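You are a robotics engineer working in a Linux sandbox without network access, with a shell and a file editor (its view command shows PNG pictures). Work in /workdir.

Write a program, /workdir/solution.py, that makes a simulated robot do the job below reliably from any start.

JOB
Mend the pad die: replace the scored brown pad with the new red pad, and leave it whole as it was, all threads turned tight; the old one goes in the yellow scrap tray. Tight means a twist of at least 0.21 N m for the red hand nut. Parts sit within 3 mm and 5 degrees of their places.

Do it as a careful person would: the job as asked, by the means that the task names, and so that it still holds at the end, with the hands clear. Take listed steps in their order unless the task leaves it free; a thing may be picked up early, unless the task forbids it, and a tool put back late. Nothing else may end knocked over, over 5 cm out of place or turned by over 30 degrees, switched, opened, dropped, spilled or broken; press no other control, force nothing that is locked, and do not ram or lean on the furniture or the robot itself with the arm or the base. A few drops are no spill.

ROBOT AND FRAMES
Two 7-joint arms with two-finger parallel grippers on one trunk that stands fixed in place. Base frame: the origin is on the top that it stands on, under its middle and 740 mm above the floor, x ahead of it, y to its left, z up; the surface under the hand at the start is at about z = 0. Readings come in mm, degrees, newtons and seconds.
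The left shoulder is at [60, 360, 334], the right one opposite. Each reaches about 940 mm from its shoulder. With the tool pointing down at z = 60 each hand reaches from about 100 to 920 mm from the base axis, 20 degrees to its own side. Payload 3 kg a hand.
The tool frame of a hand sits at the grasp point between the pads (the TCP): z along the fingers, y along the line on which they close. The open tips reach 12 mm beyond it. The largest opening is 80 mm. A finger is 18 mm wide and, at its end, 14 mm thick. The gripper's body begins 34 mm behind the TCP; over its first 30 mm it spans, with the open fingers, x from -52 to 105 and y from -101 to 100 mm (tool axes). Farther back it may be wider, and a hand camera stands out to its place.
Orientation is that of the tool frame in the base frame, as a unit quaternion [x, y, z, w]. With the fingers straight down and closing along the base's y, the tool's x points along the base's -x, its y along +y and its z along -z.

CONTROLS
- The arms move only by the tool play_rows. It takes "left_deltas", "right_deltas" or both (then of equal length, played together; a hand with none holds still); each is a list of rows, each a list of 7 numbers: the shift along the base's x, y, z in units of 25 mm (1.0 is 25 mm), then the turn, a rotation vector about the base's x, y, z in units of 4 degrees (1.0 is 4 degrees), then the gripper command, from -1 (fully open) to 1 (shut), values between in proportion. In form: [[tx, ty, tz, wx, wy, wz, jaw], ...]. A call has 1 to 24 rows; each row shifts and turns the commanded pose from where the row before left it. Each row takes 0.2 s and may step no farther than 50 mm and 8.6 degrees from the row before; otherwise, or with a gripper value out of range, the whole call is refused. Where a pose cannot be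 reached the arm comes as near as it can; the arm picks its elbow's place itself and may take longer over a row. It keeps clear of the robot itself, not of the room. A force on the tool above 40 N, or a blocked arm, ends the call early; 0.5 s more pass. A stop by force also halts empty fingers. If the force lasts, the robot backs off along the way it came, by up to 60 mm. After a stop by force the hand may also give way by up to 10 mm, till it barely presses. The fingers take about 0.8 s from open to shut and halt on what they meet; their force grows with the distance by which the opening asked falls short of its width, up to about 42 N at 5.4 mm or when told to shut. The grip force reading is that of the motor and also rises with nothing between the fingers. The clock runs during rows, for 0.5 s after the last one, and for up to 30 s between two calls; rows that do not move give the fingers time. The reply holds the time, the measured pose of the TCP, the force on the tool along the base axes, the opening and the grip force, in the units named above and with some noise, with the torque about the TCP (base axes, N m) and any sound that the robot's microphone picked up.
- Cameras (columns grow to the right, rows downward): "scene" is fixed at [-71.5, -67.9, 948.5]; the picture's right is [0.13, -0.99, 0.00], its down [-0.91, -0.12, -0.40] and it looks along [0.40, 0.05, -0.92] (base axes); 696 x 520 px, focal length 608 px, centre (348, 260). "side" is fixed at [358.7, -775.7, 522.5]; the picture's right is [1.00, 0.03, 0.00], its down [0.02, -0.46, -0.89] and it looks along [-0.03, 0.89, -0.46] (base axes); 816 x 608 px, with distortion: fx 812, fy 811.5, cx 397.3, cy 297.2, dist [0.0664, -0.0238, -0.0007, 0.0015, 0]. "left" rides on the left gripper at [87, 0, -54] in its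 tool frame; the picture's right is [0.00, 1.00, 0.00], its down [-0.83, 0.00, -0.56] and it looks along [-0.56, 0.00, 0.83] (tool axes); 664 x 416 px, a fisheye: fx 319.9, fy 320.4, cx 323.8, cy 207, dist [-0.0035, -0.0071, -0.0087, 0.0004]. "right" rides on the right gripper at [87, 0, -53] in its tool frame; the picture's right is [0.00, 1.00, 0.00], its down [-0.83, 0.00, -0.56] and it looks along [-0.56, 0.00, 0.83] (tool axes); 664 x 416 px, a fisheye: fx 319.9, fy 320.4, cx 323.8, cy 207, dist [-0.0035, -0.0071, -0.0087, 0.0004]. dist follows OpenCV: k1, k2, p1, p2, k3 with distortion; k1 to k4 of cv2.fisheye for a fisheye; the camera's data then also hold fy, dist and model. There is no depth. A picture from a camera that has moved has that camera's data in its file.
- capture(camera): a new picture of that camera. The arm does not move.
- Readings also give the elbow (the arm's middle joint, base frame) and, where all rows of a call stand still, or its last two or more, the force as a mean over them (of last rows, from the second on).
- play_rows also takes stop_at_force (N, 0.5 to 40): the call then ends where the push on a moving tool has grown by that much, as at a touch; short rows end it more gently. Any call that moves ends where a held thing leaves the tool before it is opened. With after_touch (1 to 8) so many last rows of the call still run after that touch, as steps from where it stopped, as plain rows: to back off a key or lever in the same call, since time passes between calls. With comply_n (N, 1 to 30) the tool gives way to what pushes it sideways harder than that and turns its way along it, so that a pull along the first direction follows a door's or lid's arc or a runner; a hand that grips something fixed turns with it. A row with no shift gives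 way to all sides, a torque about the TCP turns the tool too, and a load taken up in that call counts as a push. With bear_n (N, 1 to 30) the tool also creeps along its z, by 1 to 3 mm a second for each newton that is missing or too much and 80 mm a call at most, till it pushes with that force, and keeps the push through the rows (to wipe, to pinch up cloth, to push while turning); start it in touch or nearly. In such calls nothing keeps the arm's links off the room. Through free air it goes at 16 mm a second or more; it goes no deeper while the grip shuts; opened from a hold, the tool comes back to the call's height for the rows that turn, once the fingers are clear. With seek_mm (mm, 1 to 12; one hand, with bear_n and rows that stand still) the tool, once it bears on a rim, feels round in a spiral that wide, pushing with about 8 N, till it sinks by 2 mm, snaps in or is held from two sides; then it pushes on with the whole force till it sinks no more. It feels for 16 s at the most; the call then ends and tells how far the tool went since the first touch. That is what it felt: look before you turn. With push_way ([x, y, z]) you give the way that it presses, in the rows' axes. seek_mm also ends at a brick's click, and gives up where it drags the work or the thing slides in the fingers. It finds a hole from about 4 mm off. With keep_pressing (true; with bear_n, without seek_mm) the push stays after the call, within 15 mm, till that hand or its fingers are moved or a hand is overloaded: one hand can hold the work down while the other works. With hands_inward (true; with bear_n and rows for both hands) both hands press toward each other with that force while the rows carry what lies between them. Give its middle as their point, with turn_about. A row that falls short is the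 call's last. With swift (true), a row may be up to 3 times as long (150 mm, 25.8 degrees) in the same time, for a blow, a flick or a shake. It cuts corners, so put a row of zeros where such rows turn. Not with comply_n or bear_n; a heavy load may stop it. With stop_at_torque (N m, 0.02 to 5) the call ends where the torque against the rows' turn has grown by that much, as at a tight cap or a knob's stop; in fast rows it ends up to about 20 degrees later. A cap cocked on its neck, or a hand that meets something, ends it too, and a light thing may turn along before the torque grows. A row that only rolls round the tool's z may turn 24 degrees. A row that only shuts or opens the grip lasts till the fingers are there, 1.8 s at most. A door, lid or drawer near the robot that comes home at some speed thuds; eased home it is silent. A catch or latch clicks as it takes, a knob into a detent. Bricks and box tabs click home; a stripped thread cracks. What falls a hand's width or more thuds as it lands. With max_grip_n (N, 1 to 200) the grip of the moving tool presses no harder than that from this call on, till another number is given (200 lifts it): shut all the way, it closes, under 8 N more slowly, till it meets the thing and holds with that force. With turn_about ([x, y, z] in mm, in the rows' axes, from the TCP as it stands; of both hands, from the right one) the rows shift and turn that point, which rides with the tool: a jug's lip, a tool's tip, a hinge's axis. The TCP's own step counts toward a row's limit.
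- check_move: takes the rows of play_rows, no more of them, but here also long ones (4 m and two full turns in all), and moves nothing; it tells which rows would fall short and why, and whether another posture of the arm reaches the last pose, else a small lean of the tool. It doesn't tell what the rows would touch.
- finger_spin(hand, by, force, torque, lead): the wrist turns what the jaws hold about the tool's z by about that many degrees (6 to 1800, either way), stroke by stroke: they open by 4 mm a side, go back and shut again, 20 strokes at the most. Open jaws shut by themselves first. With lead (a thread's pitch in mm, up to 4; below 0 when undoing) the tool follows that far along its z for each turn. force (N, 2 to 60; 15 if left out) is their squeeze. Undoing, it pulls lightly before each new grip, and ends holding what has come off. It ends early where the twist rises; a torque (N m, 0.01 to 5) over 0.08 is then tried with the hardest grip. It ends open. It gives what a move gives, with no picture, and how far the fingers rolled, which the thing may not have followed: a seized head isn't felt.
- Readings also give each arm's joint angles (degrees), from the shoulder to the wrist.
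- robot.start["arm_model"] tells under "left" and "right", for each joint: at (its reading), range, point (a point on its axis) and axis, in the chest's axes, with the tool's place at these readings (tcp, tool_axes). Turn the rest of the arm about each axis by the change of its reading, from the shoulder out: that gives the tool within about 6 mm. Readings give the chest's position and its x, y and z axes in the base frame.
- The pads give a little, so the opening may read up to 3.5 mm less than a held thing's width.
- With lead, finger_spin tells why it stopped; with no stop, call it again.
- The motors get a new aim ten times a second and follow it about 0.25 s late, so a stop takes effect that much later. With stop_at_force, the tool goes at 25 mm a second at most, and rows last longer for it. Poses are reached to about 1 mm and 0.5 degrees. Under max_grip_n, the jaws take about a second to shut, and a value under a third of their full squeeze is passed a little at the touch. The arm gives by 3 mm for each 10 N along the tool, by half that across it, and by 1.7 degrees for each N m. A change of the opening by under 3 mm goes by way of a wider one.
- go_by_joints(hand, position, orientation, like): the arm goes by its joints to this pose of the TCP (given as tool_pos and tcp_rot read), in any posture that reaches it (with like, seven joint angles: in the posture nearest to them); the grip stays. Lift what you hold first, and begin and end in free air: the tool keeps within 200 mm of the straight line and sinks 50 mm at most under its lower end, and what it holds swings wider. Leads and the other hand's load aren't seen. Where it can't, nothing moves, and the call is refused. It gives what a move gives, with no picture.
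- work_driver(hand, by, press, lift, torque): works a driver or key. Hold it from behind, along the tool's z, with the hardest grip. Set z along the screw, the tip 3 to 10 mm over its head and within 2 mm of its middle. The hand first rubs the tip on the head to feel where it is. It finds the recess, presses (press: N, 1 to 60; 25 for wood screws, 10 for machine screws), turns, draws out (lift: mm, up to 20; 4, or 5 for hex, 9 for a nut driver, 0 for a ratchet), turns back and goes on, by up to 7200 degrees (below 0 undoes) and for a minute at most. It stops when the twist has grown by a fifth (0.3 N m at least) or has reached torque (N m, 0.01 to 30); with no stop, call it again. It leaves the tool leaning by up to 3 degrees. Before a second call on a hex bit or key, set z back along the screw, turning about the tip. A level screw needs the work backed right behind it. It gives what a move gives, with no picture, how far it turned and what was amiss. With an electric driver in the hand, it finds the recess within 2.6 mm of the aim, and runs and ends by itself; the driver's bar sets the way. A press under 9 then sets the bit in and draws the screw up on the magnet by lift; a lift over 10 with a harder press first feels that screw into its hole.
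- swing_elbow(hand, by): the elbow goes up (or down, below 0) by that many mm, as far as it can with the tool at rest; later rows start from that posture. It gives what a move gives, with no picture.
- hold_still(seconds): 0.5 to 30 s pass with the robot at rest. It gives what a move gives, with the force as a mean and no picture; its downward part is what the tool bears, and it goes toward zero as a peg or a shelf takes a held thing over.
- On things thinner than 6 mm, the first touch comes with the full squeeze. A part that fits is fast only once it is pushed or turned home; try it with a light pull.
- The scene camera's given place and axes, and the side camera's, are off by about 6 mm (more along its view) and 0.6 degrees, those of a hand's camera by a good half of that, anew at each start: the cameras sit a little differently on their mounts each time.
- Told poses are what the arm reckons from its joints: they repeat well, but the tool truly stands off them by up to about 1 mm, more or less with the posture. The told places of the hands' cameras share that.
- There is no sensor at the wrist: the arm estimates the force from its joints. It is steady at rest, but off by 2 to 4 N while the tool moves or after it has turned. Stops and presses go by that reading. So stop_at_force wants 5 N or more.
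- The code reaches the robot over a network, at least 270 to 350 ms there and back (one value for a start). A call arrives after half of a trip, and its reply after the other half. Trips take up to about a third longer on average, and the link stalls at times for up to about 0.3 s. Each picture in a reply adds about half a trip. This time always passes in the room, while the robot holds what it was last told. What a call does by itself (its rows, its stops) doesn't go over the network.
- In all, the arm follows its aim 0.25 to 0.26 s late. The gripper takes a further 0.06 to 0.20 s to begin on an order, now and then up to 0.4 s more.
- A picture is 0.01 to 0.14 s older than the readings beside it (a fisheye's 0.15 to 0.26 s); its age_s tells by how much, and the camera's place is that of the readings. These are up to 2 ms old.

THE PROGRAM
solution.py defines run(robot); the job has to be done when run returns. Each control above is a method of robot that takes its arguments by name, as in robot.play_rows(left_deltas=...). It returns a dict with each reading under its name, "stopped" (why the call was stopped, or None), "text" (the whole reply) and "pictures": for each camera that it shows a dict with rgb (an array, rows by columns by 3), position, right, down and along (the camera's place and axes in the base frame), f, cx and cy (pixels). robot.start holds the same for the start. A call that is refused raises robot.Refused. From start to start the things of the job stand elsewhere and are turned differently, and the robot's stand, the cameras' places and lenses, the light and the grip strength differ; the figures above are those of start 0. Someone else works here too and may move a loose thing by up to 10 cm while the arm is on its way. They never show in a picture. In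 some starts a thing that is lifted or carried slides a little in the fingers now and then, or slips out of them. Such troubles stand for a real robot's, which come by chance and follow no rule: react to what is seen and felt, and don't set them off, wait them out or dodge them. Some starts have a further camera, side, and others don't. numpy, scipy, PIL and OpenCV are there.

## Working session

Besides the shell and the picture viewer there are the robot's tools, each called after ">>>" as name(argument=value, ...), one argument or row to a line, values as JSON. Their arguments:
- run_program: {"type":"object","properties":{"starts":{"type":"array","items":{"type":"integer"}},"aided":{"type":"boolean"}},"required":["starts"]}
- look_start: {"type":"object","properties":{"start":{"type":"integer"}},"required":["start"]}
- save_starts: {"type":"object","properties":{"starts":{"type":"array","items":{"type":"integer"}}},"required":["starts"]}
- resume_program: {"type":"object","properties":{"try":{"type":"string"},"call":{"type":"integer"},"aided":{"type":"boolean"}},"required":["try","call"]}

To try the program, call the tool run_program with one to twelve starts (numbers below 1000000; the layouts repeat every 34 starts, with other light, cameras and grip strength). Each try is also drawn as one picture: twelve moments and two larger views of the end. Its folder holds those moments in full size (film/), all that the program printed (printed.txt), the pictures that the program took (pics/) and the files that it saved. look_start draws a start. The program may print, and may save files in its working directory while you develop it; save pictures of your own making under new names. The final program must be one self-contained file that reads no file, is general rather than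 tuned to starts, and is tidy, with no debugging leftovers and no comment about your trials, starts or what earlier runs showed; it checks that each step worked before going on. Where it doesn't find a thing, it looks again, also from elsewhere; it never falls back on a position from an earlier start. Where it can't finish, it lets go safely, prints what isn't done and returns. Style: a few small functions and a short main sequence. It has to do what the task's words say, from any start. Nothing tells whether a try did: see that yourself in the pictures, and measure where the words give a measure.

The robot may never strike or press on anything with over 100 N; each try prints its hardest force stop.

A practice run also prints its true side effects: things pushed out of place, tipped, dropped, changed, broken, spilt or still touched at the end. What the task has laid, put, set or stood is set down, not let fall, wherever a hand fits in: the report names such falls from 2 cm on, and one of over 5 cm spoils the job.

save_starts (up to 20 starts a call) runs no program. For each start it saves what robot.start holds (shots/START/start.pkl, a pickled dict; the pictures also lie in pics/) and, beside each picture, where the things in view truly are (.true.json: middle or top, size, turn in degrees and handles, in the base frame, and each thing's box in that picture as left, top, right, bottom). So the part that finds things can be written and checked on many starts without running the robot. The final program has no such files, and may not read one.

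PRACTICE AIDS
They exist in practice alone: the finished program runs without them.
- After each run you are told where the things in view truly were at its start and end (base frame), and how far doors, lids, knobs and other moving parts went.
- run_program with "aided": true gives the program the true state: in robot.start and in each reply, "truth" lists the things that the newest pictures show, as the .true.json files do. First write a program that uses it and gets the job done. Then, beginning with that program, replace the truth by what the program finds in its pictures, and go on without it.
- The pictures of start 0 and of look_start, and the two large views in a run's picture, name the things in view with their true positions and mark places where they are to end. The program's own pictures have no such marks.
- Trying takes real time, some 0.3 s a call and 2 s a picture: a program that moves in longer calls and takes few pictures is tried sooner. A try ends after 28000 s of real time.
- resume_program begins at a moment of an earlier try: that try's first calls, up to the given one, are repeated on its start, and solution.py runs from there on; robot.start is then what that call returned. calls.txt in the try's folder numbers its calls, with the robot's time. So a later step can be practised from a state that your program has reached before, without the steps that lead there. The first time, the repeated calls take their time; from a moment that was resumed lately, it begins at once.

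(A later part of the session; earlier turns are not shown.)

>>> run_program(
  starts=[216,217,218,219,220,221,222,223,224,225,226,227],
)

```text
start 216: the program ran to its end; ended at 814 s after 355 calls; force stops 0; side effects: none; picture: runs/040_start216/film.png
truly, at the start (base frame, mm): new red pad middle [442.0, -72.0, 20.0], turned 59.0 degrees; keeper plate middle [355.0, -10.0, 47.0], turned -90.0 degrees; red hand nut middle [355.0, 76.0, 59.0], turned -90.0 degrees; red hand nut middle [355.0, -96.0, 59.0], turned -90.0 degrees; scored brown pad middle [355.0, -10.0, 48.0], turned -90.0 degrees; yellow scrap tray top [365.0, 215.0, 4.0], turned -90.0 degrees; pad die leaflet middle [617.0, 30.0, 133.0], turned -94.0 degrees; yellow scrap tray middle [365.0, 215.0, 15.0], turned -90.0 degrees; blue banded die middle [250.0, -380.0, 32.0], turned -90.0 degrees; green banded die middle [250.0, -456.0, 32.0], turned -90.0 degrees
truly, at the end (base frame, mm): new red pad middle [355.0, -10.0, 48.0], turned 90.0 degrees; keeper plate middle [355.0, -9.0, 47.0], turned -90.0 degrees; red hand nut middle [355.0, 76.0, 59.0], turned -12.0 degrees; red hand nut middle [355.0, -96.0, 59.0], turned -26.0 degrees; scored brown pad middle [365.0, 217.0, 24.0], turned -89.0 degrees; yellow scrap tray top [365.0, 215.0, 4.0], turned -90.0 degrees
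The die is mended.

start 217: the program ran to its end; ended at 808 s after 354 calls; force stops 0; side effects: none; picture: runs/040_start217/film.png
truly, at the start (base frame, mm): new red pad middle [153.0, -25.0, 20.0], turned -51.0 degrees; keeper plate middle [355.0, 40.0, 47.0], turned -90.0 degrees; red hand nut middle [355.0, 126.0, 59.0], turned -90.0 degrees; red hand nut middle [355.0, -46.0, 59.0], turned -90.0 degrees; scored brown pad middle [355.0, 40.0, 48.0], turned -90.0 degrees; yellow scrap tray top [365.0, 265.0, 4.0], turned -90.0 degrees; pad die leaflet middle [560.0, 132.0, 133.0], turned -86.0 degrees; yellow scrap tray middle [365.0, 265.0, 15.0], turned -90.0 degrees; blue banded die middle [250.0, -330.0, 32.0], turned -90.0 degrees
truly, at the end (base frame, mm): new red pad middle [355.0, 40.0, 48.0], turned -90.0 degrees; keeper plate middle [355.0, 40.0, 47.0], turned -90.0 degrees; red hand nut middle [355.0, 126.0, 59.0], turned 83.0 degrees; red hand nut middle [355.0, -46.0, 59.0], turned 54.0 degrees; scored brown pad middle [368.0, 258.0, 24.0], turned -90.0 degrees; yellow scrap tray top [365.0, 265.0, 4.0], turned -90.0 degrees
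The die is mended.

start 218: the program ran to its end; ended at 852 s after 355 calls; force stops 0; side effects: none; picture: runs/040_start218/film.png
truly, at the start (base frame, mm): new red pad middle [288.0, -199.0, 20.0], turned -139.0 degrees; keeper plate middle [305.0, -10.0, 47.0], turned -90.0 degrees; red hand nut middle [305.0, 76.0, 59.0], turned -90.0 degrees; red hand nut middle [305.0, -96.0, 59.0], turned -90.0 degrees; scored brown pad middle [305.0, -10.0, 48.0], turned -90.0 degrees; yellow scrap tray top [315.0, 215.0, 4.0], turned -90.0 degrees; pad die leaflet middle [487.0, -131.0, 133.0], turned -87.0 degrees; yellow scrap tray middle [315.0, 215.0, 15.0], turned -90.0 degrees; die set-up leaflet middle [574.0, -630.0, 133.0], turned -90.0 degrees; blue banded die middle [200.0, -380.0, 32.0], turned -90.0 degrees
truly, at the end (base frame, mm): new red pad middle [305.0, -10.0, 48.0], turned -90.0 degrees; keeper plate middle [305.0, -9.0, 47.0], turned -90.0 degrees; red hand nut middle [305.0, 76.0, 59.0], turned 79.0 degrees; red hand nut middle [305.0, -96.0, 59.0], turned 23.0 degrees; scored brown pad middle [318.0, 215.0, 24.0], turned -90.0 degrees; yellow scrap tray top [315.0, 215.0, 4.0], turned -90.0 degrees
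The die is mended.

start 219: the program ran to its end; ended at 784 s after 342 calls; force stops 0; side effects: none; picture: runs/040_start219/film.png
truly, at the start (base frame, mm): new red pad middle [319.0, -115.0, 20.0], turned 65.0 degrees; keeper plate middle [355.0, 90.0, 47.0], turned -90.0 degrees; red hand nut middle [355.0, 176.0, 59.0], turned -90.0 degrees; red hand nut middle [355.0, 4.0, 59.0], turned -90.0 degrees; scored brown pad middle [355.0, 90.0, 48.0], turned -90.0 degrees; yellow scrap tray top [371.0, 253.0, 4.0], turned -178.0 degrees; pad die leaflet middle [604.0, -7.0, 133.0], turned -91.0 degrees; yellow scrap tray middle [371.0, 253.0, 15.0], turned -178.0 degrees; blue banded die middle [250.0, -280.0, 32.0], turned -90.0 degrees
truly, at the end (base frame, mm): new red pad middle [355.0, 90.0, 48.0], turned 90.0 degrees; keeper plate middle [355.0, 90.0, 47.0], turned -90.0 degrees; red hand nut middle [355.0, 176.0, 59.0], turned 81.0 degrees; red hand nut middle [355.0, 4.0, 59.0], turned 63.0 degrees; scored brown pad middle [371.0, 252.0, 24.0], turned 2.0 degrees; yellow scrap tray top [371.0, 253.0, 4.0], turned -178.0 degrees
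The die is mended.

start 220: the program ran to its end; ended at 930 s after 399 calls; force stops 0; side effects: none; picture: runs/040_start220/film.png
truly, at the start (base frame, mm): new red pad middle [224.0, -101.0, 20.0], turned -38.0 degrees; keeper plate middle [355.0, 90.0, 47.0], turned -90.0 degrees; red hand nut middle [355.0, 176.0, 59.0], turned -90.0 degrees; red hand nut middle [355.0, 4.0, 59.0], turned -90.0 degrees; scored brown pad middle [355.0, 90.0, 48.0], turned -90.0 degrees; yellow scrap tray top [365.0, 315.0, 4.0], turned -90.0 degrees; pad die leaflet middle [571.0, -20.0, 133.0], turned -88.0 degrees; yellow scrap tray middle [365.0, 315.0, 15.0], turned -90.0 degrees
truly, at the end (base frame, mm): new red pad middle [355.0, 90.0, 48.0], turned 90.0 degrees; keeper plate middle [355.0, 89.0, 47.0], turned -90.0 degrees; red hand nut middle [355.0, 176.0, 59.0], turned 83.0 degrees; red hand nut middle [355.0, 4.0, 59.0], turned 60.0 degrees; scored brown pad middle [367.0, 317.0, 24.0], turned -91.0 degrees; yellow scrap tray top [365.0, 315.0, 4.0], turned -90.0 degrees
Trouble: the left nut left the fingers.
Trouble: the red pad is not where it was.
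The die is mended.

start 221: the program ran to its end; ended at 803 s after 350 calls; force stops 0; side effects: none; picture: runs/040_start221/film.png
truly, at the start (base frame, mm): new red pad middle [160.0, -118.0, 20.0], turned -94.0 degrees; keeper plate middle [355.0, -60.0, 47.0], turned -90.0 degrees; red hand nut middle [355.0, 26.0, 59.0], turned -90.0 degrees; red hand nut middle [355.0, -146.0, 59.0], turned -90.0 degrees; scored brown pad middle [355.0, -60.0, 48.0], turned -90.0 degrees; yellow scrap tray top [365.0, 165.0, 4.0], turned -90.0 degrees; pad die leaflet middle [576.0, -84.0, 133.0], turned -94.0 degrees; yellow scrap tray middle [365.0, 165.0, 15.0], turned -90.0 degrees; blue banded die middle [250.0, -430.0, 32.0], turned -90.0 degrees; green banded die middle [250.0, -506.0, 32.0], turned -90.0 degrees
truly, at the end (base frame, mm): new red pad middle [355.0, -60.0, 48.0], turned -90.0 degrees; keeper plate middle [355.0, -60.0, 47.0], turned -90.0 degrees; red hand nut middle [355.0, 26.0, 59.0], turned 40.0 degrees; red hand nut middle [355.0, -146.0, 59.0], turned 47.0 degrees; scored brown pad middle [369.0, 164.0, 24.0], turned -90.0 degrees; yellow scrap tray top [365.0, 165.0, 4.0], turned -90.0 degrees
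The die is mended.

start 222: the program ran to its end; ended at 877 s after 377 calls; force stops 0; side effects: none; picture: runs/040_start222/film.png
truly, at the start (base frame, mm): new red pad middle [109.0, -45.0, 20.0], turned 19.0 degrees; keeper plate middle [305.0, 90.0, 47.0], turned -90.0 degrees; red hand nut middle [305.0, 176.0, 59.0], turned -90.0 degrees; red hand nut middle [305.0, 4.0, 59.0], turned -90.0 degrees; scored brown pad middle [305.0, 90.0, 48.0], turned -90.0 degrees; yellow scrap tray top [278.0, 262.0, 4.0], turned 14.0 degrees; pad die leaflet middle [530.0, 24.0, 133.0], turned -92.0 degrees; yellow scrap tray middle [278.0, 262.0, 15.0], turned 14.0 degrees
truly, at the end (base frame, mm): new red pad middle [305.0, 90.0, 48.0], turned 90.0 degrees; keeper plate middle [306.0, 90.0, 47.0], turned -90.0 degrees; red hand nut middle [305.0, 176.0, 59.0], turned 86.0 degrees; red hand nut middle [305.0, 4.0, 59.0], turned 55.0 degrees; scored brown pad middle [280.0, 260.0, 24.0], turned 15.0 degrees; yellow scrap tray top [278.0, 262.0, 4.0], turned 13.0 degrees
Trouble: the red pad left the fingers.
The die is mended.

start 223: the program ran to its end; ended at 824 s after 353 calls; force stops 0; side effects: none; picture: runs/040_start223/film.png
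truly, at the start (base frame, mm): new red pad middle [238.0, 25.0, 20.0], turned -160.0 degrees; keeper plate middle [355.0, -60.0, 47.0], turned -90.0 degrees; red hand nut middle [355.0, 26.0, 59.0], turned -90.0 degrees; red hand nut middle [355.0, -146.0, 59.0], turned -90.0 degrees; scored brown pad middle [355.0, -60.0, 48.0], turned -90.0 degrees; yellow scrap tray top [365.0, 165.0, 4.0], turned -90.0 degrees; pad die leaflet middle [540.0, 23.0, 133.0], turned -92.0 degrees; blue banded die middle [250.0, -430.0, 32.0], turned -90.0 degrees; yellow scrap tray middle [365.0, 165.0, 15.0], turned -90.0 degrees; green banded die middle [250.0, -506.0, 32.0], turned -90.0 degrees
truly, at the end (base frame, mm): new red pad middle [355.0, -60.0, 48.0], turned -90.0 degrees; keeper plate middle [354.0, -60.0, 47.0], turned -90.0 degrees; red hand nut middle [355.0, 26.0, 59.0], turned -9.0 degrees; red hand nut middle [355.0, -146.0, 59.0], turned 58.0 degrees; scored brown pad middle [368.0, 165.0, 24.0], turned -90.0 degrees; yellow scrap tray top [365.0, 165.0, 4.0], turned -90.0 degrees
The die is mended.

start 224: the program ran to its end; ended at 817 s after 350 calls; force stops 0; side effects: none; picture: runs/040_start224/film.png
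truly, at the start (base frame, mm): new red pad middle [379.0, -146.0, 20.0], turned -7.0 degrees; keeper plate middle [355.0, 40.0, 47.0], turned -90.0 degrees; red hand nut middle [355.0, 126.0, 59.0], turned -90.0 degrees; red hand nut middle [355.0, -46.0, 59.0], turned -90.0 degrees; scored brown pad middle [355.0, 40.0, 48.0], turned -90.0 degrees; yellow scrap tray top [365.0, 265.0, 4.0], turned -90.0 degrees; pad die leaflet middle [579.0, 70.0, 133.0], turned -101.0 degrees; yellow scrap tray middle [365.0, 265.0, 15.0], turned -90.0 degrees; blue banded die middle [250.0, -330.0, 32.0], turned -90.0 degrees
truly, at the end (base frame, mm): new red pad middle [355.0, 40.0, 48.0], turned 90.0 degrees; keeper plate middle [355.0, 39.0, 47.0], turned -90.0 degrees; red hand nut middle [355.0, 126.0, 59.0], turned 77.0 degrees; red hand nut middle [355.0, -46.0, 59.0], turned 63.0 degrees; scored brown pad middle [365.0, 267.0, 24.0], turned -89.0 degrees; yellow scrap tray top [365.0, 265.0, 4.0], turned -90.0 degrees
The die is mended.

start 225: the program ran to its end; ended at 806 s after 351 calls; force stops 0; side effects: none; picture: runs/040_start225/film.png
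truly, at the start (base frame, mm): new red pad middle [208.0, -58.0, 20.0], turned -107.0 degrees; keeper plate middle [355.0, 40.0, 47.0], turned -90.0 degrees; red hand nut middle [355.0, 126.0, 59.0], turned -90.0 degrees; red hand nut middle [355.0, -46.0, 59.0], turned -90.0 degrees; scored brown pad middle [355.0, 40.0, 48.0], turned -90.0 degrees; yellow scrap tray top [354.0, 224.0, 4.0], turned -33.0 degrees; pad die leaflet middle [580.0, -13.0, 133.0], turned -86.0 degrees; yellow scrap tray middle [354.0, 224.0, 15.0], turned -33.0 degrees
truly, at the end (base frame, mm): new red pad middle [355.0, 40.0, 48.0], turned -90.0 degrees; keeper plate middle [355.0, 39.0, 47.0], turned -90.0 degrees; red hand nut middle [355.0, 126.0, 59.0], turned 79.0 degrees; red hand nut middle [355.0, -46.0, 59.0], turned 60.0 degrees; scored brown pad middle [355.0, 223.0, 24.0], turned -34.0 degrees; yellow scrap tray top [354.0, 224.0, 4.0], turned -33.0 degrees
The die is mended.

start 226: the program ran to its end; ended at 968 s after 435 calls; force stops 0; side effects: none; picture: runs/040_start226/film.png
truly, at the start (base frame, mm): new red pad middle [302.0, -232.0, 20.0], turned 106.0 degrees; keeper plate middle [355.0, -10.0, 47.0], turned -90.0 degrees; red hand nut middle [355.0, 76.0, 59.0], turned -90.0 degrees; red hand nut middle [355.0, -96.0, 59.0], turned -90.0 degrees; scored brown pad middle [355.0, -10.0, 48.0], turned -90.0 degrees; yellow scrap tray top [365.0, 215.0, 4.0], turned -90.0 degrees; pad die leaflet middle [605.0, 94.0, 133.0], turned -90.0 degrees; yellow scrap tray middle [365.0, 215.0, 15.0], turned -90.0 degrees; blue banded die middle [250.0, -380.0, 32.0], turned -90.0 degrees
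truly, at the end (base frame, mm): new red pad middle [355.0, -10.0, 48.0], turned 90.0 degrees; keeper plate middle [355.0, -10.0, 47.0], turned -90.0 degrees; red hand nut middle [355.0, 76.0, 59.0], turned 122.0 degrees; red hand nut middle [355.0, -96.0, 59.0], turned 98.0 degrees; scored brown pad middle [368.0, 213.0, 24.0], turned -89.0 degrees; yellow scrap tray top [365.0, 215.0, 4.0], turned -90.0 degrees
Trouble: the left nut left the fingers.
Trouble: the keeper plate left the fingers.
Trouble: the keeper plate left the fingers.
The die is mended.

start 227: the program ran to its end; ended at 795 s after 344 calls; force stops 0; side effects: none; picture: runs/040_start227/film.png
truly, at the start (base frame, mm): new red pad middle [318.0, -235.0, 20.0], turned 61.0 degrees; keeper plate middle [355.0, 40.0, 47.0], turned -90.0 degrees; red hand nut middle [355.0, 126.0, 59.0], turned -90.0 degrees; red hand nut middle [355.0, -46.0, 59.0], turned -90.0 degrees; scored brown pad middle [355.0, 40.0, 48.0], turned -90.0 degrees; yellow scrap tray top [315.0, 211.0, 4.0], turned -157.0 degrees; pad die leaflet middle [598.0, 18.0, 133.0], turned -85.0 degrees; blue banded die middle [250.0, -330.0, 32.0], turned -90.0 degrees; yellow scrap tray middle [315.0, 211.0, 15.0], turned -157.0 degrees; die set-up leaflet middle [624.0, -580.0, 133.0], turned -90.0 degrees
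truly, at the end (base frame, mm): new red pad middle [355.0, 40.0, 48.0], turned 90.0 degrees; keeper plate middle [355.0, 41.0, 47.0], turned -90.0 degrees; red hand nut middle [355.0, 126.0, 59.0], turned 78.0 degrees; red hand nut middle [355.0, -46.0, 59.0], turned 58.0 degrees; scored brown pad middle [314.0, 211.0, 24.0], turned -156.0 degrees; yellow scrap tray top [315.0, 211.0, 4.0], turned -157.0 degrees
The die is mended.
```

View /workdir/runs/040_start226/film.png

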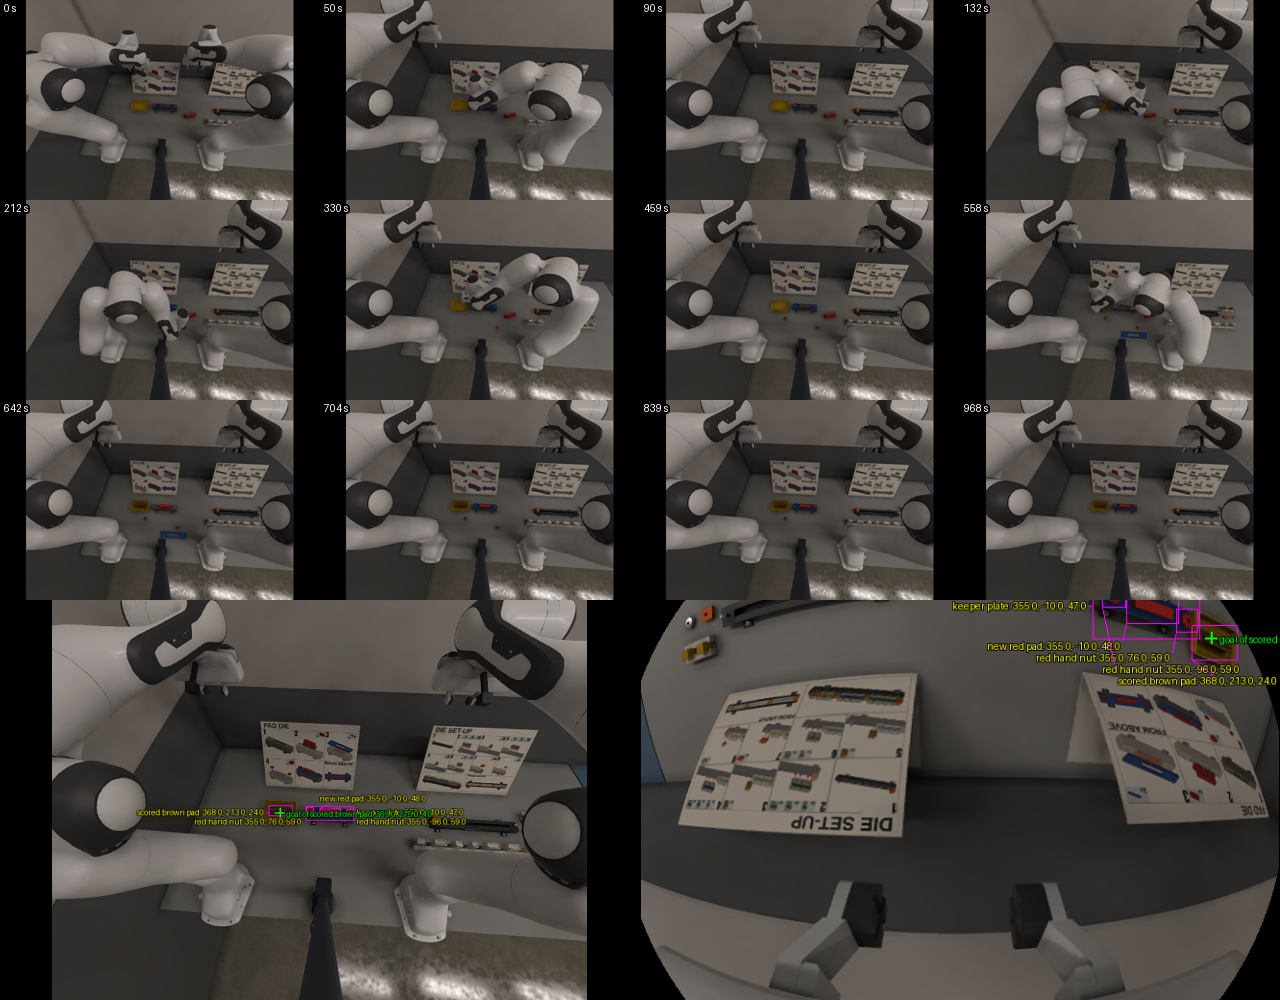

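View /workdir/runs/040_start222/film.png

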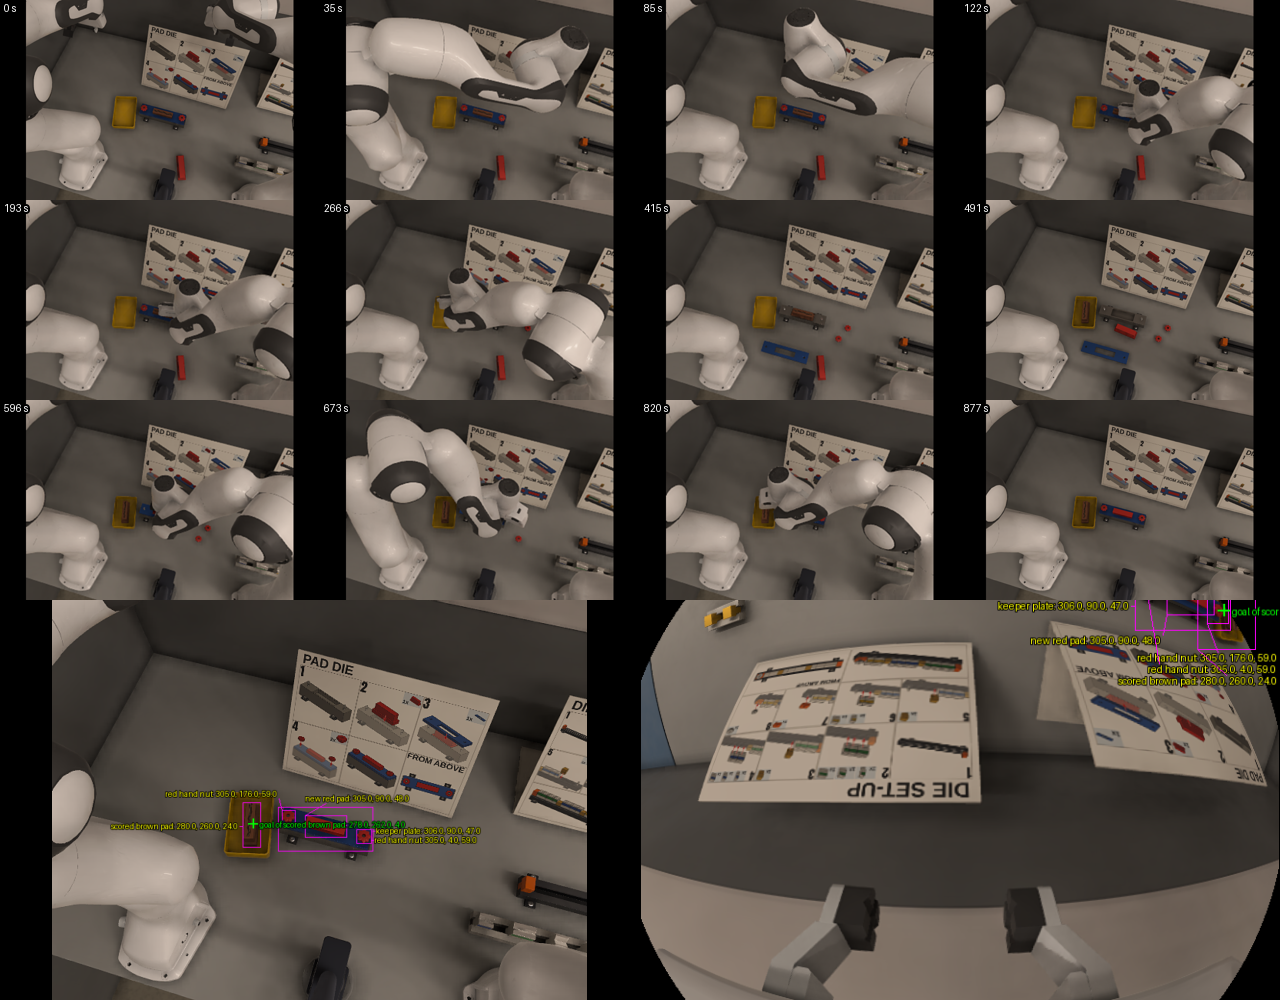

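```bash
cd /workdir && cp -r src src_040 && cp solution.py solution_040.py && ls runs/040_start226 && grep -n -i "finger_spin" runs/040_start226/calls.txt | head; head -5 runs/040_start226/calls.txt
```

```text
calls.txt
film
film.png
pics
printed.txt
solution.py
377:377 829.6 s finger_spin
429:429 958.1 s finger_spin
1 1.1 s play_rows
2 2.9 s go_by_joints
3 4.1 s play_rows
4 6.5 s go_by_joints
5 6.8 s capture
```

>>> run_program(
  starts=[228,229,230,231,232,233,234,235,236,237,239,242],
)

```text
start 228: the program ran to its end; ended at 876 s after 376 calls; force stops 0; side effects: none; picture: runs/041_start228/film.png
truly, at the start (base frame, mm): new red pad middle [322.0, -221.0, 20.0], turned 86.0 degrees; keeper plate middle [355.0, 90.0, 47.0], turned -90.0 degrees; red hand nut middle [355.0, 176.0, 59.0], turned -90.0 degrees; red hand nut middle [355.0, 4.0, 59.0], turned -90.0 degrees; scored brown pad middle [355.0, 90.0, 48.0], turned -90.0 degrees; yellow scrap tray top [230.0, 99.0, 4.0], turned -178.0 degrees; pad die leaflet middle [610.0, 131.0, 133.0], turned -95.0 degrees; die set-up leaflet middle [624.0, -530.0, 133.0], turned -90.0 degrees
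truly, at the end (base frame, mm): new red pad middle [355.0, 90.0, 48.0], turned 90.0 degrees; keeper plate middle [355.0, 90.0, 47.0], turned -90.0 degrees; red hand nut middle [355.0, 176.0, 59.0], turned 126.0 degrees; red hand nut middle [355.0, 4.0, 59.0], turned -36.0 degrees; scored brown pad middle [229.0, 99.0, 24.0], turned 3.0 degrees; yellow scrap tray top [230.0, 99.0, 4.0], turned -178.0 degrees
Trouble: the keeper plate is not where it was.
The die is mended.

start 229: the program ran to its end; ended at 820 s after 345 calls; force stops 0; side effects: none; picture: runs/041_start229/film.png
truly, at the start (base frame, mm): new red pad middle [162.0, 8.0, 20.0], turned -158.0 degrees; keeper plate middle [305.0, -10.0, 47.0], turned -90.0 degrees; red hand nut middle [305.0, 76.0, 59.0], turned -90.0 degrees; red hand nut middle [305.0, -96.0, 59.0], turned -90.0 degrees; scored brown pad middle [305.0, -10.0, 48.0], turned -90.0 degrees; yellow scrap tray top [315.0, 215.0, 4.0], turned -90.0 degrees; pad die leaflet middle [531.0, -5.0, 133.0], turned -99.0 degrees; blue banded die middle [200.0, -380.0, 32.0], turned -90.0 degrees
truly, at the end (base frame, mm): new red pad middle [305.0, -10.0, 48.0], turned -90.0 degrees; keeper plate middle [305.0, -10.0, 47.0], turned -90.0 degrees; red hand nut middle [305.0, 76.0, 59.0], turned 81.0 degrees; red hand nut middle [305.0, -96.0, 59.0], turned -73.0 degrees; scored brown pad middle [317.0, 215.0, 24.0], turned -90.0 degrees; yellow scrap tray top [315.0, 215.0, 4.0], turned -90.0 degrees
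The die is mended.

start 230: the program ran to its end; ended at 798 s after 343 calls; force stops 0; side effects: none; picture: runs/041_start230/film.png
truly, at the start (base frame, mm): new red pad middle [454.0, -143.0, 20.0], turned -72.0 degrees; keeper plate middle [355.0, -60.0, 47.0], turned -90.0 degrees; red hand nut middle [355.0, 26.0, 59.0], turned -90.0 degrees; red hand nut middle [355.0, -146.0, 59.0], turned -90.0 degrees; scored brown pad middle [355.0, -60.0, 48.0], turned -90.0 degrees; yellow scrap tray top [365.0, 165.0, 4.0], turned -90.0 degrees; pad die leaflet middle [622.0, -20.0, 133.0], turned -88.0 degrees; yellow scrap tray middle [365.0, 165.0, 15.0], turned -90.0 degrees; blue banded die middle [250.0, -430.0, 32.0], turned -90.0 degrees
truly, at the end (base frame, mm): new red pad middle [355.0, -60.0, 48.0], turned -90.0 degrees; keeper plate middle [355.0, -60.0, 47.0], turned -90.0 degrees; red hand nut middle [355.0, 26.0, 59.0], turned -16.0 degrees; red hand nut middle [355.0, -146.0, 59.0], turned 96.0 degrees; scored brown pad middle [367.0, 166.0, 24.0], turned -90.0 degrees; yellow scrap tray top [365.0, 165.0, 4.0], turned -90.0 degrees
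The die is mended.

start 231: the program ran to its end; ended at 838 s after 361 calls; force stops 0; side effects: none; picture: runs/041_start231/film.png
truly, at the start (base frame, mm): new red pad middle [259.0, -6.0, 20.0], turned 81.0 degrees; keeper plate middle [355.0, -60.0, 47.0], turned -90.0 degrees; red hand nut middle [355.0, 26.0, 59.0], turned -90.0 degrees; red hand nut middle [355.0, -146.0, 59.0], turned -90.0 degrees; scored brown pad middle [355.0, -60.0, 48.0], turned -90.0 degrees; yellow scrap tray top [397.0, 104.0, 4.0], turned 126.0 degrees; pad die leaflet middle [604.0, -140.0, 133.0], turned -91.0 degrees; yellow scrap tray middle [397.0, 104.0, 15.0], turned 126.0 degrees; die set-up leaflet middle [624.0, -680.0, 133.0], turned -90.0 degrees
truly, at the end (base frame, mm): new red pad middle [355.0, -60.0, 48.0], turned 90.0 degrees; keeper plate middle [355.0, -60.0, 47.0], turned -90.0 degrees; red hand nut middle [355.0, 26.0, 59.0], turned 21.0 degrees; red hand nut middle [355.0, -146.0, 59.0], turned 98.0 degrees; scored brown pad middle [397.0, 103.0, 24.0], turned -54.0 degrees; yellow scrap tray top [397.0, 104.0, 4.0], turned 126.0 degrees
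The die is mended.

start 232: the program ran to its end; ended at 800 s after 342 calls; force stops 0; side effects: none; picture: runs/041_start232/film.png
truly, at the start (base frame, mm): new red pad middle [262.0, -251.0, 20.0], turned -19.0 degrees; keeper plate middle [355.0, -10.0, 47.0], turned -90.0 degrees; red hand nut middle [355.0, 76.0, 59.0], turned -90.0 degrees; red hand nut middle [355.0, -96.0, 59.0], turned -90.0 degrees; scored brown pad middle [355.0, -10.0, 48.0], turned -90.0 degrees; yellow scrap tray top [343.0, 172.0, 4.0], turned 98.0 degrees; pad die leaflet middle [614.0, 126.0, 133.0], turned -92.0 degrees; yellow scrap tray middle [343.0, 172.0, 15.0], turned 98.0 degrees
truly, at the end (base frame, mm): new red pad middle [355.0, -10.0, 48.0], turned 90.0 degrees; keeper plate middle [355.0, -10.0, 47.0], turned -90.0 degrees; red hand nut middle [355.0, 76.0, 59.0], turned 75.0 degrees; red hand nut middle [355.0, -96.0, 59.0], turned 98.0 degrees; scored brown pad middle [345.0, 170.0, 24.0], turned -82.0 degrees; yellow scrap tray top [343.0, 172.0, 4.0], turned 98.0 degrees
The die is mended.

start 233: the program ran to its end; ended at 1029 s after 473 calls; force stops 1, the hardest at 40 N; side effects: none; picture: runs/041_start233/film.png
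truly, at the start (base frame, mm): new red pad middle [320.0, -131.0, 20.0], turned -42.0 degrees; keeper plate middle [355.0, 40.0, 47.0], turned -90.0 degrees; red hand nut middle [355.0, 126.0, 59.0], turned -90.0 degrees; red hand nut middle [355.0, -46.0, 59.0], turned -90.0 degrees; scored brown pad middle [355.0, 40.0, 48.0], turned -90.0 degrees; yellow scrap tray top [365.0, 265.0, 4.0], turned -90.0 degrees; pad die leaflet middle [594.0, 103.0, 133.0], turned -80.0 degrees; yellow scrap tray middle [365.0, 265.0, 15.0], turned -90.0 degrees; blue banded die middle [250.0, -330.0, 32.0], turned -90.0 degrees
truly, at the end (base frame, mm): new red pad middle [355.0, 40.0, 48.0], turned -90.0 degrees; keeper plate middle [355.0, 40.0, 47.0], turned -90.0 degrees; red hand nut middle [355.0, 126.0, 59.0], turned 75.0 degrees; red hand nut middle [355.0, -46.0, 59.0], turned 102.0 degrees; scored brown pad middle [367.0, 268.0, 24.0], turned -90.0 degrees; yellow scrap tray top [365.0, 265.0, 4.0], turned -90.0 degrees
Trouble: the keeper plate left the fingers.
The die is mended.

start 234: the program ran to its end; ended at 787 s after 344 calls; force stops 0; side effects: none; picture: runs/041_start234/film.png
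truly, at the start (base frame, mm): new red pad middle [192.0, -38.0, 20.0], turned -39.0 degrees; keeper plate middle [355.0, -60.0, 47.0], turned -90.0 degrees; red hand nut middle [355.0, 26.0, 59.0], turned -90.0 degrees; red hand nut middle [355.0, -146.0, 59.0], turned -90.0 degrees; scored brown pad middle [355.0, -60.0, 48.0], turned -90.0 degrees; yellow scrap tray top [365.0, 165.0, 4.0], turned -90.0 degrees; pad die leaflet middle [576.0, -171.0, 133.0], turned -94.0 degrees; yellow scrap tray middle [365.0, 165.0, 15.0], turned -90.0 degrees; blue banded die middle [250.0, -430.0, 32.0], turned -90.0 degrees
truly, at the end (base frame, mm): new red pad middle [355.0, -60.0, 48.0], turned -90.0 degrees; keeper plate middle [355.0, -60.0, 47.0], turned -90.0 degrees; red hand nut middle [355.0, 26.0, 59.0], turned 71.0 degrees; red hand nut middle [355.0, -146.0, 59.0], turned 56.0 degrees; scored brown pad middle [365.0, 165.0, 24.0], turned -90.0 degrees; yellow scrap tray top [365.0, 165.0, 4.0], turned -90.0 degrees
The die is mended.

start 235: the program ran to its end; ended at 817 s after 350 calls; force stops 0; side effects: none; picture: runs/041_start235/film.png
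truly, at the start (base frame, mm): new red pad middle [299.0, -130.0, 20.0], turned 73.0 degrees; keeper plate middle [305.0, 90.0, 47.0], turned -90.0 degrees; red hand nut middle [305.0, 176.0, 59.0], turned -90.0 degrees; red hand nut middle [305.0, 4.0, 59.0], turned -90.0 degrees; scored brown pad middle [305.0, 90.0, 48.0], turned -90.0 degrees; yellow scrap tray top [182.0, 43.0, 4.0], turned -6.0 degrees; pad die leaflet middle [537.0, 181.0, 133.0], turned -88.0 degrees
truly, at the end (base frame, mm): new red pad middle [305.0, 90.0, 48.0], turned 90.0 degrees; keeper plate middle [304.0, 90.0, 47.0], turned -90.0 degrees; red hand nut middle [305.0, 176.0, 59.0], turned 91.0 degrees; red hand nut middle [305.0, 4.0, 59.0], turned 29.0 degrees; scored brown pad middle [182.0, 44.0, 24.0], turned -7.0 degrees; yellow scrap tray top [182.0, 43.0, 4.0], turned -6.0 degrees
The die is mended.

start 236: the program ran to its end; ended at 957 s after 396 calls; force stops 0; side effects: none; picture: runs/041_start236/film.png
truly, at the start (base frame, mm): new red pad middle [235.0, -201.0, 20.0], turned 99.0 degrees; keeper plate middle [355.0, 40.0, 47.0], turned -90.0 degrees; red hand nut middle [355.0, 126.0, 59.0], turned -90.0 degrees; red hand nut middle [355.0, -46.0, 59.0], turned -90.0 degrees; scored brown pad middle [355.0, 40.0, 48.0], turned -90.0 degrees; yellow scrap tray top [232.0, 10.0, 4.0], turned 57.0 degrees; pad die leaflet middle [553.0, -11.0, 133.0], turned -90.0 degrees; die set-up leaflet middle [624.0, -580.0, 133.0], turned -90.0 degrees; blue banded die middle [250.0, -330.0, 32.0], turned -90.0 degrees; green banded die middle [250.0, -406.0, 32.0], turned -90.0 degrees
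truly, at the end (base frame, mm): new red pad middle [355.0, 40.0, 48.0], turned 90.0 degrees; keeper plate middle [355.0, 39.0, 47.0], turned -90.0 degrees; red hand nut middle [355.0, 126.0, 59.0], turned 35.0 degrees; red hand nut middle [355.0, -46.0, 59.0], turned 34.0 degrees; scored brown pad middle [233.0, 11.0, 24.0], turned -123.0 degrees; yellow scrap tray top [232.0, 10.0, 4.0], turned 57.0 degrees
Trouble: the right nut left the fingers.
Trouble: the keeper plate left the fingers.
The die is mended.

start 237: the program ran to its end; ended at 877 s after 375 calls; force stops 0; side effects: none; picture: runs/041_start237/film.png
truly, at the start (base frame, mm): new red pad middle [330.0, -170.0, 20.0], turned -129.0 degrees; keeper plate middle [355.0, 40.0, 47.0], turned -90.0 degrees; red hand nut middle [355.0, 126.0, 59.0], turned -90.0 degrees; red hand nut middle [355.0, -46.0, 59.0], turned -90.0 degrees; scored brown pad middle [355.0, 40.0, 48.0], turned -90.0 degrees; yellow scrap tray top [250.0, 70.0, 4.0], turned -83.0 degrees; pad die leaflet middle [569.0, -74.0, 133.0], turned -88.0 degrees; blue banded die middle [250.0, -330.0, 32.0], turned -90.0 degrees
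truly, at the end (base frame, mm): new red pad middle [355.0, 40.0, 48.0], turned -90.0 degrees; keeper plate middle [355.0, 40.0, 47.0], turned -90.0 degrees; red hand nut middle [355.0, 126.0, 59.0], turned -34.0 degrees; red hand nut middle [355.0, -46.0, 59.0], turned 55.0 degrees; scored brown pad middle [249.0, 71.0, 24.0], turned -83.0 degrees; yellow scrap tray top [250.0, 70.0, 4.0], turned -83.0 degrees
Trouble: the keeper plate left the fingers.
The die is mended.

start 239: the program ran to its end; ended at 907 s after 386 calls; force stops 0; side effects: none; picture: runs/041_start239/film.png
truly, at the start (base frame, mm): new red pad middle [85.0, -102.0, 20.0], turned -153.0 degrees; keeper plate middle [255.0, -60.0, 47.0], turned -90.0 degrees; red hand nut middle [255.0, 26.0, 59.0], turned -90.0 degrees; red hand nut middle [255.0, -146.0, 59.0], turned -90.0 degrees; scored brown pad middle [255.0, -60.0, 48.0], turned -90.0 degrees; yellow scrap tray top [269.0, 118.0, 4.0], turned 172.0 degrees; pad die leaflet middle [500.0, -68.0, 133.0], turned -82.0 degrees; die set-up leaflet middle [524.0, -680.0, 133.0], turned -90.0 degrees; yellow scrap tray middle [269.0, 118.0, 15.0], turned 172.0 degrees
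truly, at the end (base frame, mm): new red pad middle [255.0, -60.0, 48.0], turned -90.0 degrees; keeper plate middle [255.0, -60.0, 47.0], turned -90.0 degrees; red hand nut middle [255.0, 26.0, 59.0], turned 84.0 degrees; red hand nut middle [255.0, -146.0, 59.0], turned -32.0 degrees; scored brown pad middle [269.0, 120.0, 24.0], turned -8.0 degrees; yellow scrap tray top [269.0, 118.0, 4.0], turned 172.0 degrees
The die is mended.

start 242: the program ran to its end; ended at 868 s after 376 calls; force stops 0; side effects: none; picture: runs/041_start242/film.png
truly, at the start (base frame, mm): new red pad middle [166.0, -260.0, 20.0], turned -42.0 degrees; keeper plate middle [355.0, -60.0, 47.0], turned -90.0 degrees; red hand nut middle [355.0, 26.0, 59.0], turned -90.0 degrees; red hand nut middle [355.0, -146.0, 59.0], turned -90.0 degrees; scored brown pad middle [355.0, -60.0, 48.0], turned -90.0 degrees; yellow scrap tray top [365.0, 165.0, 4.0], turned -90.0 degrees; pad die leaflet middle [592.0, 62.0, 133.0], turned -86.0 degrees; die set-up leaflet middle [624.0, -680.0, 133.0], turned -90.0 degrees; yellow scrap tray middle [365.0, 165.0, 15.0], turned -90.0 degrees; blue banded die middle [250.0, -430.0, 32.0], turned -90.0 degrees; green banded die middle [250.0, -506.0, 32.0], turned -90.0 degrees; yellow banded die middle [250.0, -580.0, 32.0], turned -90.0 degrees
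truly, at the end (base frame, mm): new red pad middle [355.0, -60.0, 48.0], turned -90.0 degrees; keeper plate middle [355.0, -59.0, 47.0], turned -90.0 degrees; red hand nut middle [355.0, 26.0, 59.0], turned -10.0 degrees; red hand nut middle [355.0, -146.0, 59.0], turned 55.0 degrees; scored brown pad middle [367.0, 166.0, 24.0], turned -90.0 degrees; yellow scrap tray top [365.0, 165.0, 4.0], turned -90.0 degrees
The die is mended.
```

View /workdir/runs/041_start233/film.png

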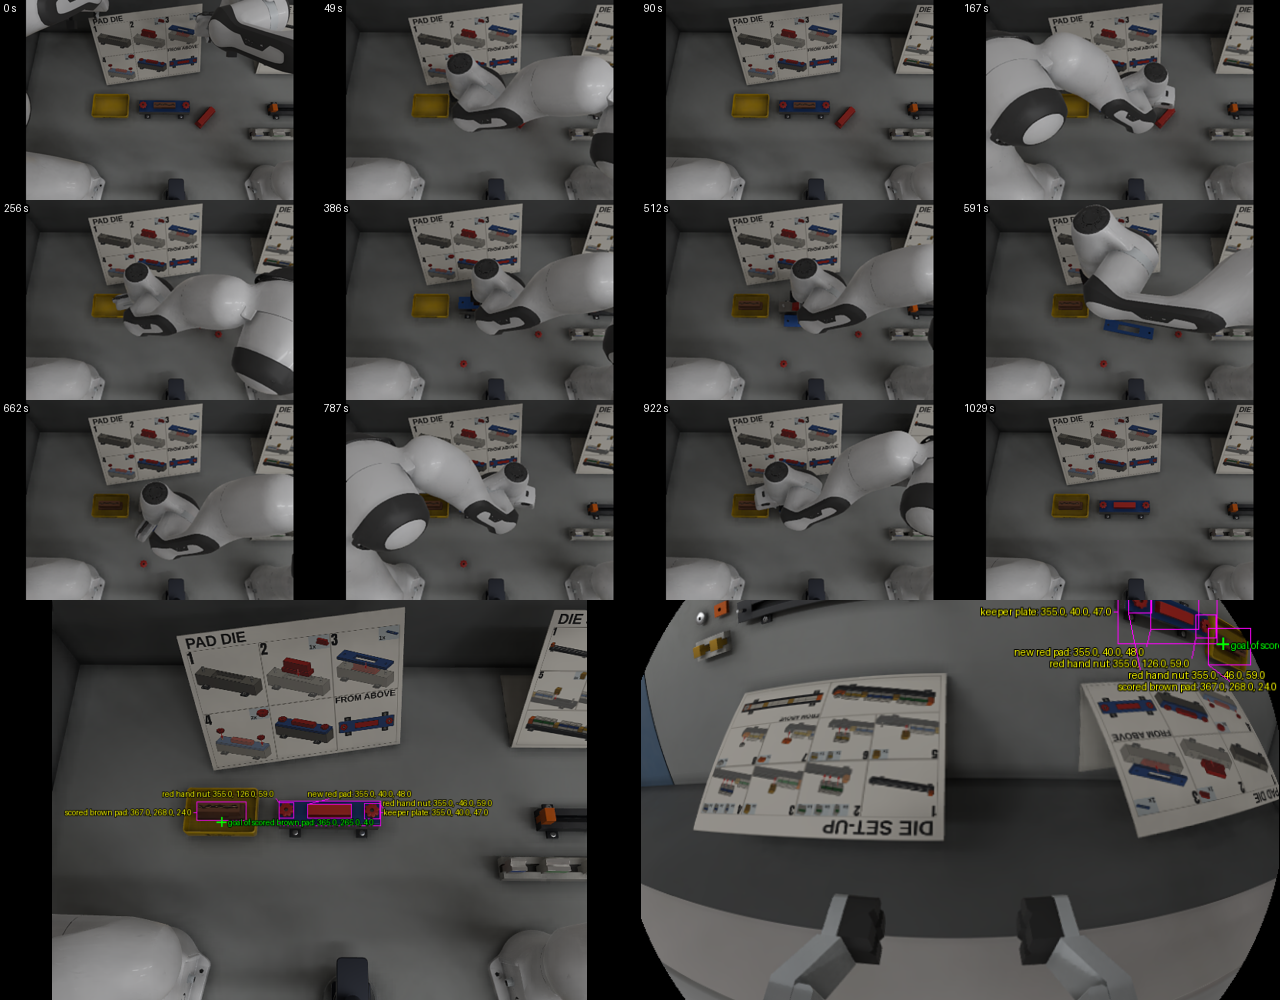

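```bash
cd /workdir; cat fs.sh; cat runs/041_start233/printed.txt; awk '{print $4}' runs/041_start233/calls.txt | sort | uniq -c; grep -v -E "^[0-9]+ [0-9.]+ s [a-z_]+$" runs/041_start233/calls.txt | head; ls runs/041_start233/pics | grep png | tr '\n' ' '
```

```text
#!/bin/bash
# fs.sh run : context of force stops
grep -B${2:-4} -A${3:-2} 'passed its limit' runs/$1/log.txt | grep -v -e ' check ' -e PRINT | sed -e 's/ e \[[^]]*\]//' -e 's/  */ /g' -e "s/'stops so far[^']*',*//" -e "s/'head pan[^']*',*//" | cut -c1-190
Trouble: the keeper plate left the fingers.
The die is mended.
     85 capture
     89 check_move
      2 finger_spin
     32 go_by_joints
    265 play_rows
000_left.png 000_right.png 000_scene.png 000_side.png 006_scene.png 010_left.png 012_left.png 015_left.png 018_left.png 025_right.png 028_right.png 030_right.png 033_right.png 037_scene.png 041_left.png 047_right.png 052_scene.png 059_left.png 061_left.png 113_left.png 117_left.png 123_left.png 126_scene.png 132_right.png 134_right.png 177_right.png 180_right.png 186_right.png 189_scene.png 194_right.png 196_right.png 200_right.png 203_right.png 208_right.png 212_scene.png 217_right.png 219_right.png 222_right.png 226_right.png 231_right.png 234_scene.png 239_left.png 241_left.png 244_left.png 247_left.png 253_left.png 256_scene.png 261_right.png 263_right.png 266_right.png 269_right.png 276_scene.png 277_scene.png 281_right.png 284_right.png 287_right.png 290_right.png 315_right.png 322_scene.png 323_scene.png 327_right.png 330_right.png 333_right.png 336_right.png 369_right.png 375_scene.png 376_scene.png 380_right.png 383_right.png 386_right.png 389_right.png 394_right.png 397_right.png 400_right.png 403_right.png 408_right.png 411_scene.png 416_left.png 418_left.png 421_left.png 424_left.png 463_left.png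 467_scene.png 472_right.png 474_right.png 477_right.png 480_right.png 521_right.png 525_scene.png 
```

```bash
cd /workdir && rm -f pics/a.png && python - <<'E'
from PIL import Image, ImageDraw
names="256_scene 263_right 266_right 269_right 276_scene 315_right 322_scene 369_right 375_scene".split()
W,H=520,390
im=Image.new('RGB',(3*W,3*H))
for k,n in enumerate(names):
    p=Image.open(f'runs/041_start233/pics/{n}.png').convert('RGB'); p.thumbnail((W,H))
    p=p.point(lambda v:min(255,int(v*1.6)))
    ImageDraw.Draw(p).text((4,4),n,fill=(255,255,0))
    im.paste(p,((k%3)*W,(k//3)*H))
im.save('pics/a.png')
E
sed -n 222,345p runs/041_start233/calls.txt | grep -v check_move | tr '\n' ';'
```

```text
222 498.8 s play_rows;223 499.1 s capture;224 501.5 s play_rows;225 504.4 s play_rows;226 504.8 s capture;228 508.9 s play_rows;229 509.3 s capture;230 511.7 s play_rows;231 513.1 s play_rows;232 514.5 s play_rows;233 517.4 s play_rows;234 519.9 s go_by_joints;235 520.3 s capture;236 521.8 s capture;238 525.1 s go_by_joints;239 530.8 s play_rows;240 531.1 s capture;242 535.8 s play_rows;243 536.1 s capture;245 540.5 s play_rows;246 540.8 s capture;248 545.6 s play_rows;249 546.0 s capture;271 575.9 s play_rows;272 577.5 s play_rows;273 577.8 s capture;274 581.2 s play_rows;275 586.1 s play_rows;276 587.3 s play_rows;277 591.0 s play_rows;278 594.0 s go_by_joints;279 594.3 s capture;280 595.8 s capture;282 599.1 s go_by_joints;283 604.7 s play_rows;284 605.0 s capture;286 609.7 s play_rows;287 610.1 s capture;289 614.7 s play_rows;290 615.0 s capture;292 619.7 s play_rows;293 620.0 s capture;322 661.8 s play_rows;323 664.6 s play_rows;324 665.0 s capture;325 668.6 s play_rows;326 671.1 s play_rows;327 672.4 s play_rows;328 677.1 s play_rows;329 680.1 s go_by_joints;330 680.4 s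 capture;331 682.0 s capture;333 685.3 s go_by_joints;334 690.8 s play_rows;335 691.1 s capture;337 695.8 s play_rows;338 696.1 s capture;340 700.7 s play_rows;341 701.0 s capture;343 705.7 s play_rows;344 706.0 s capture;
```

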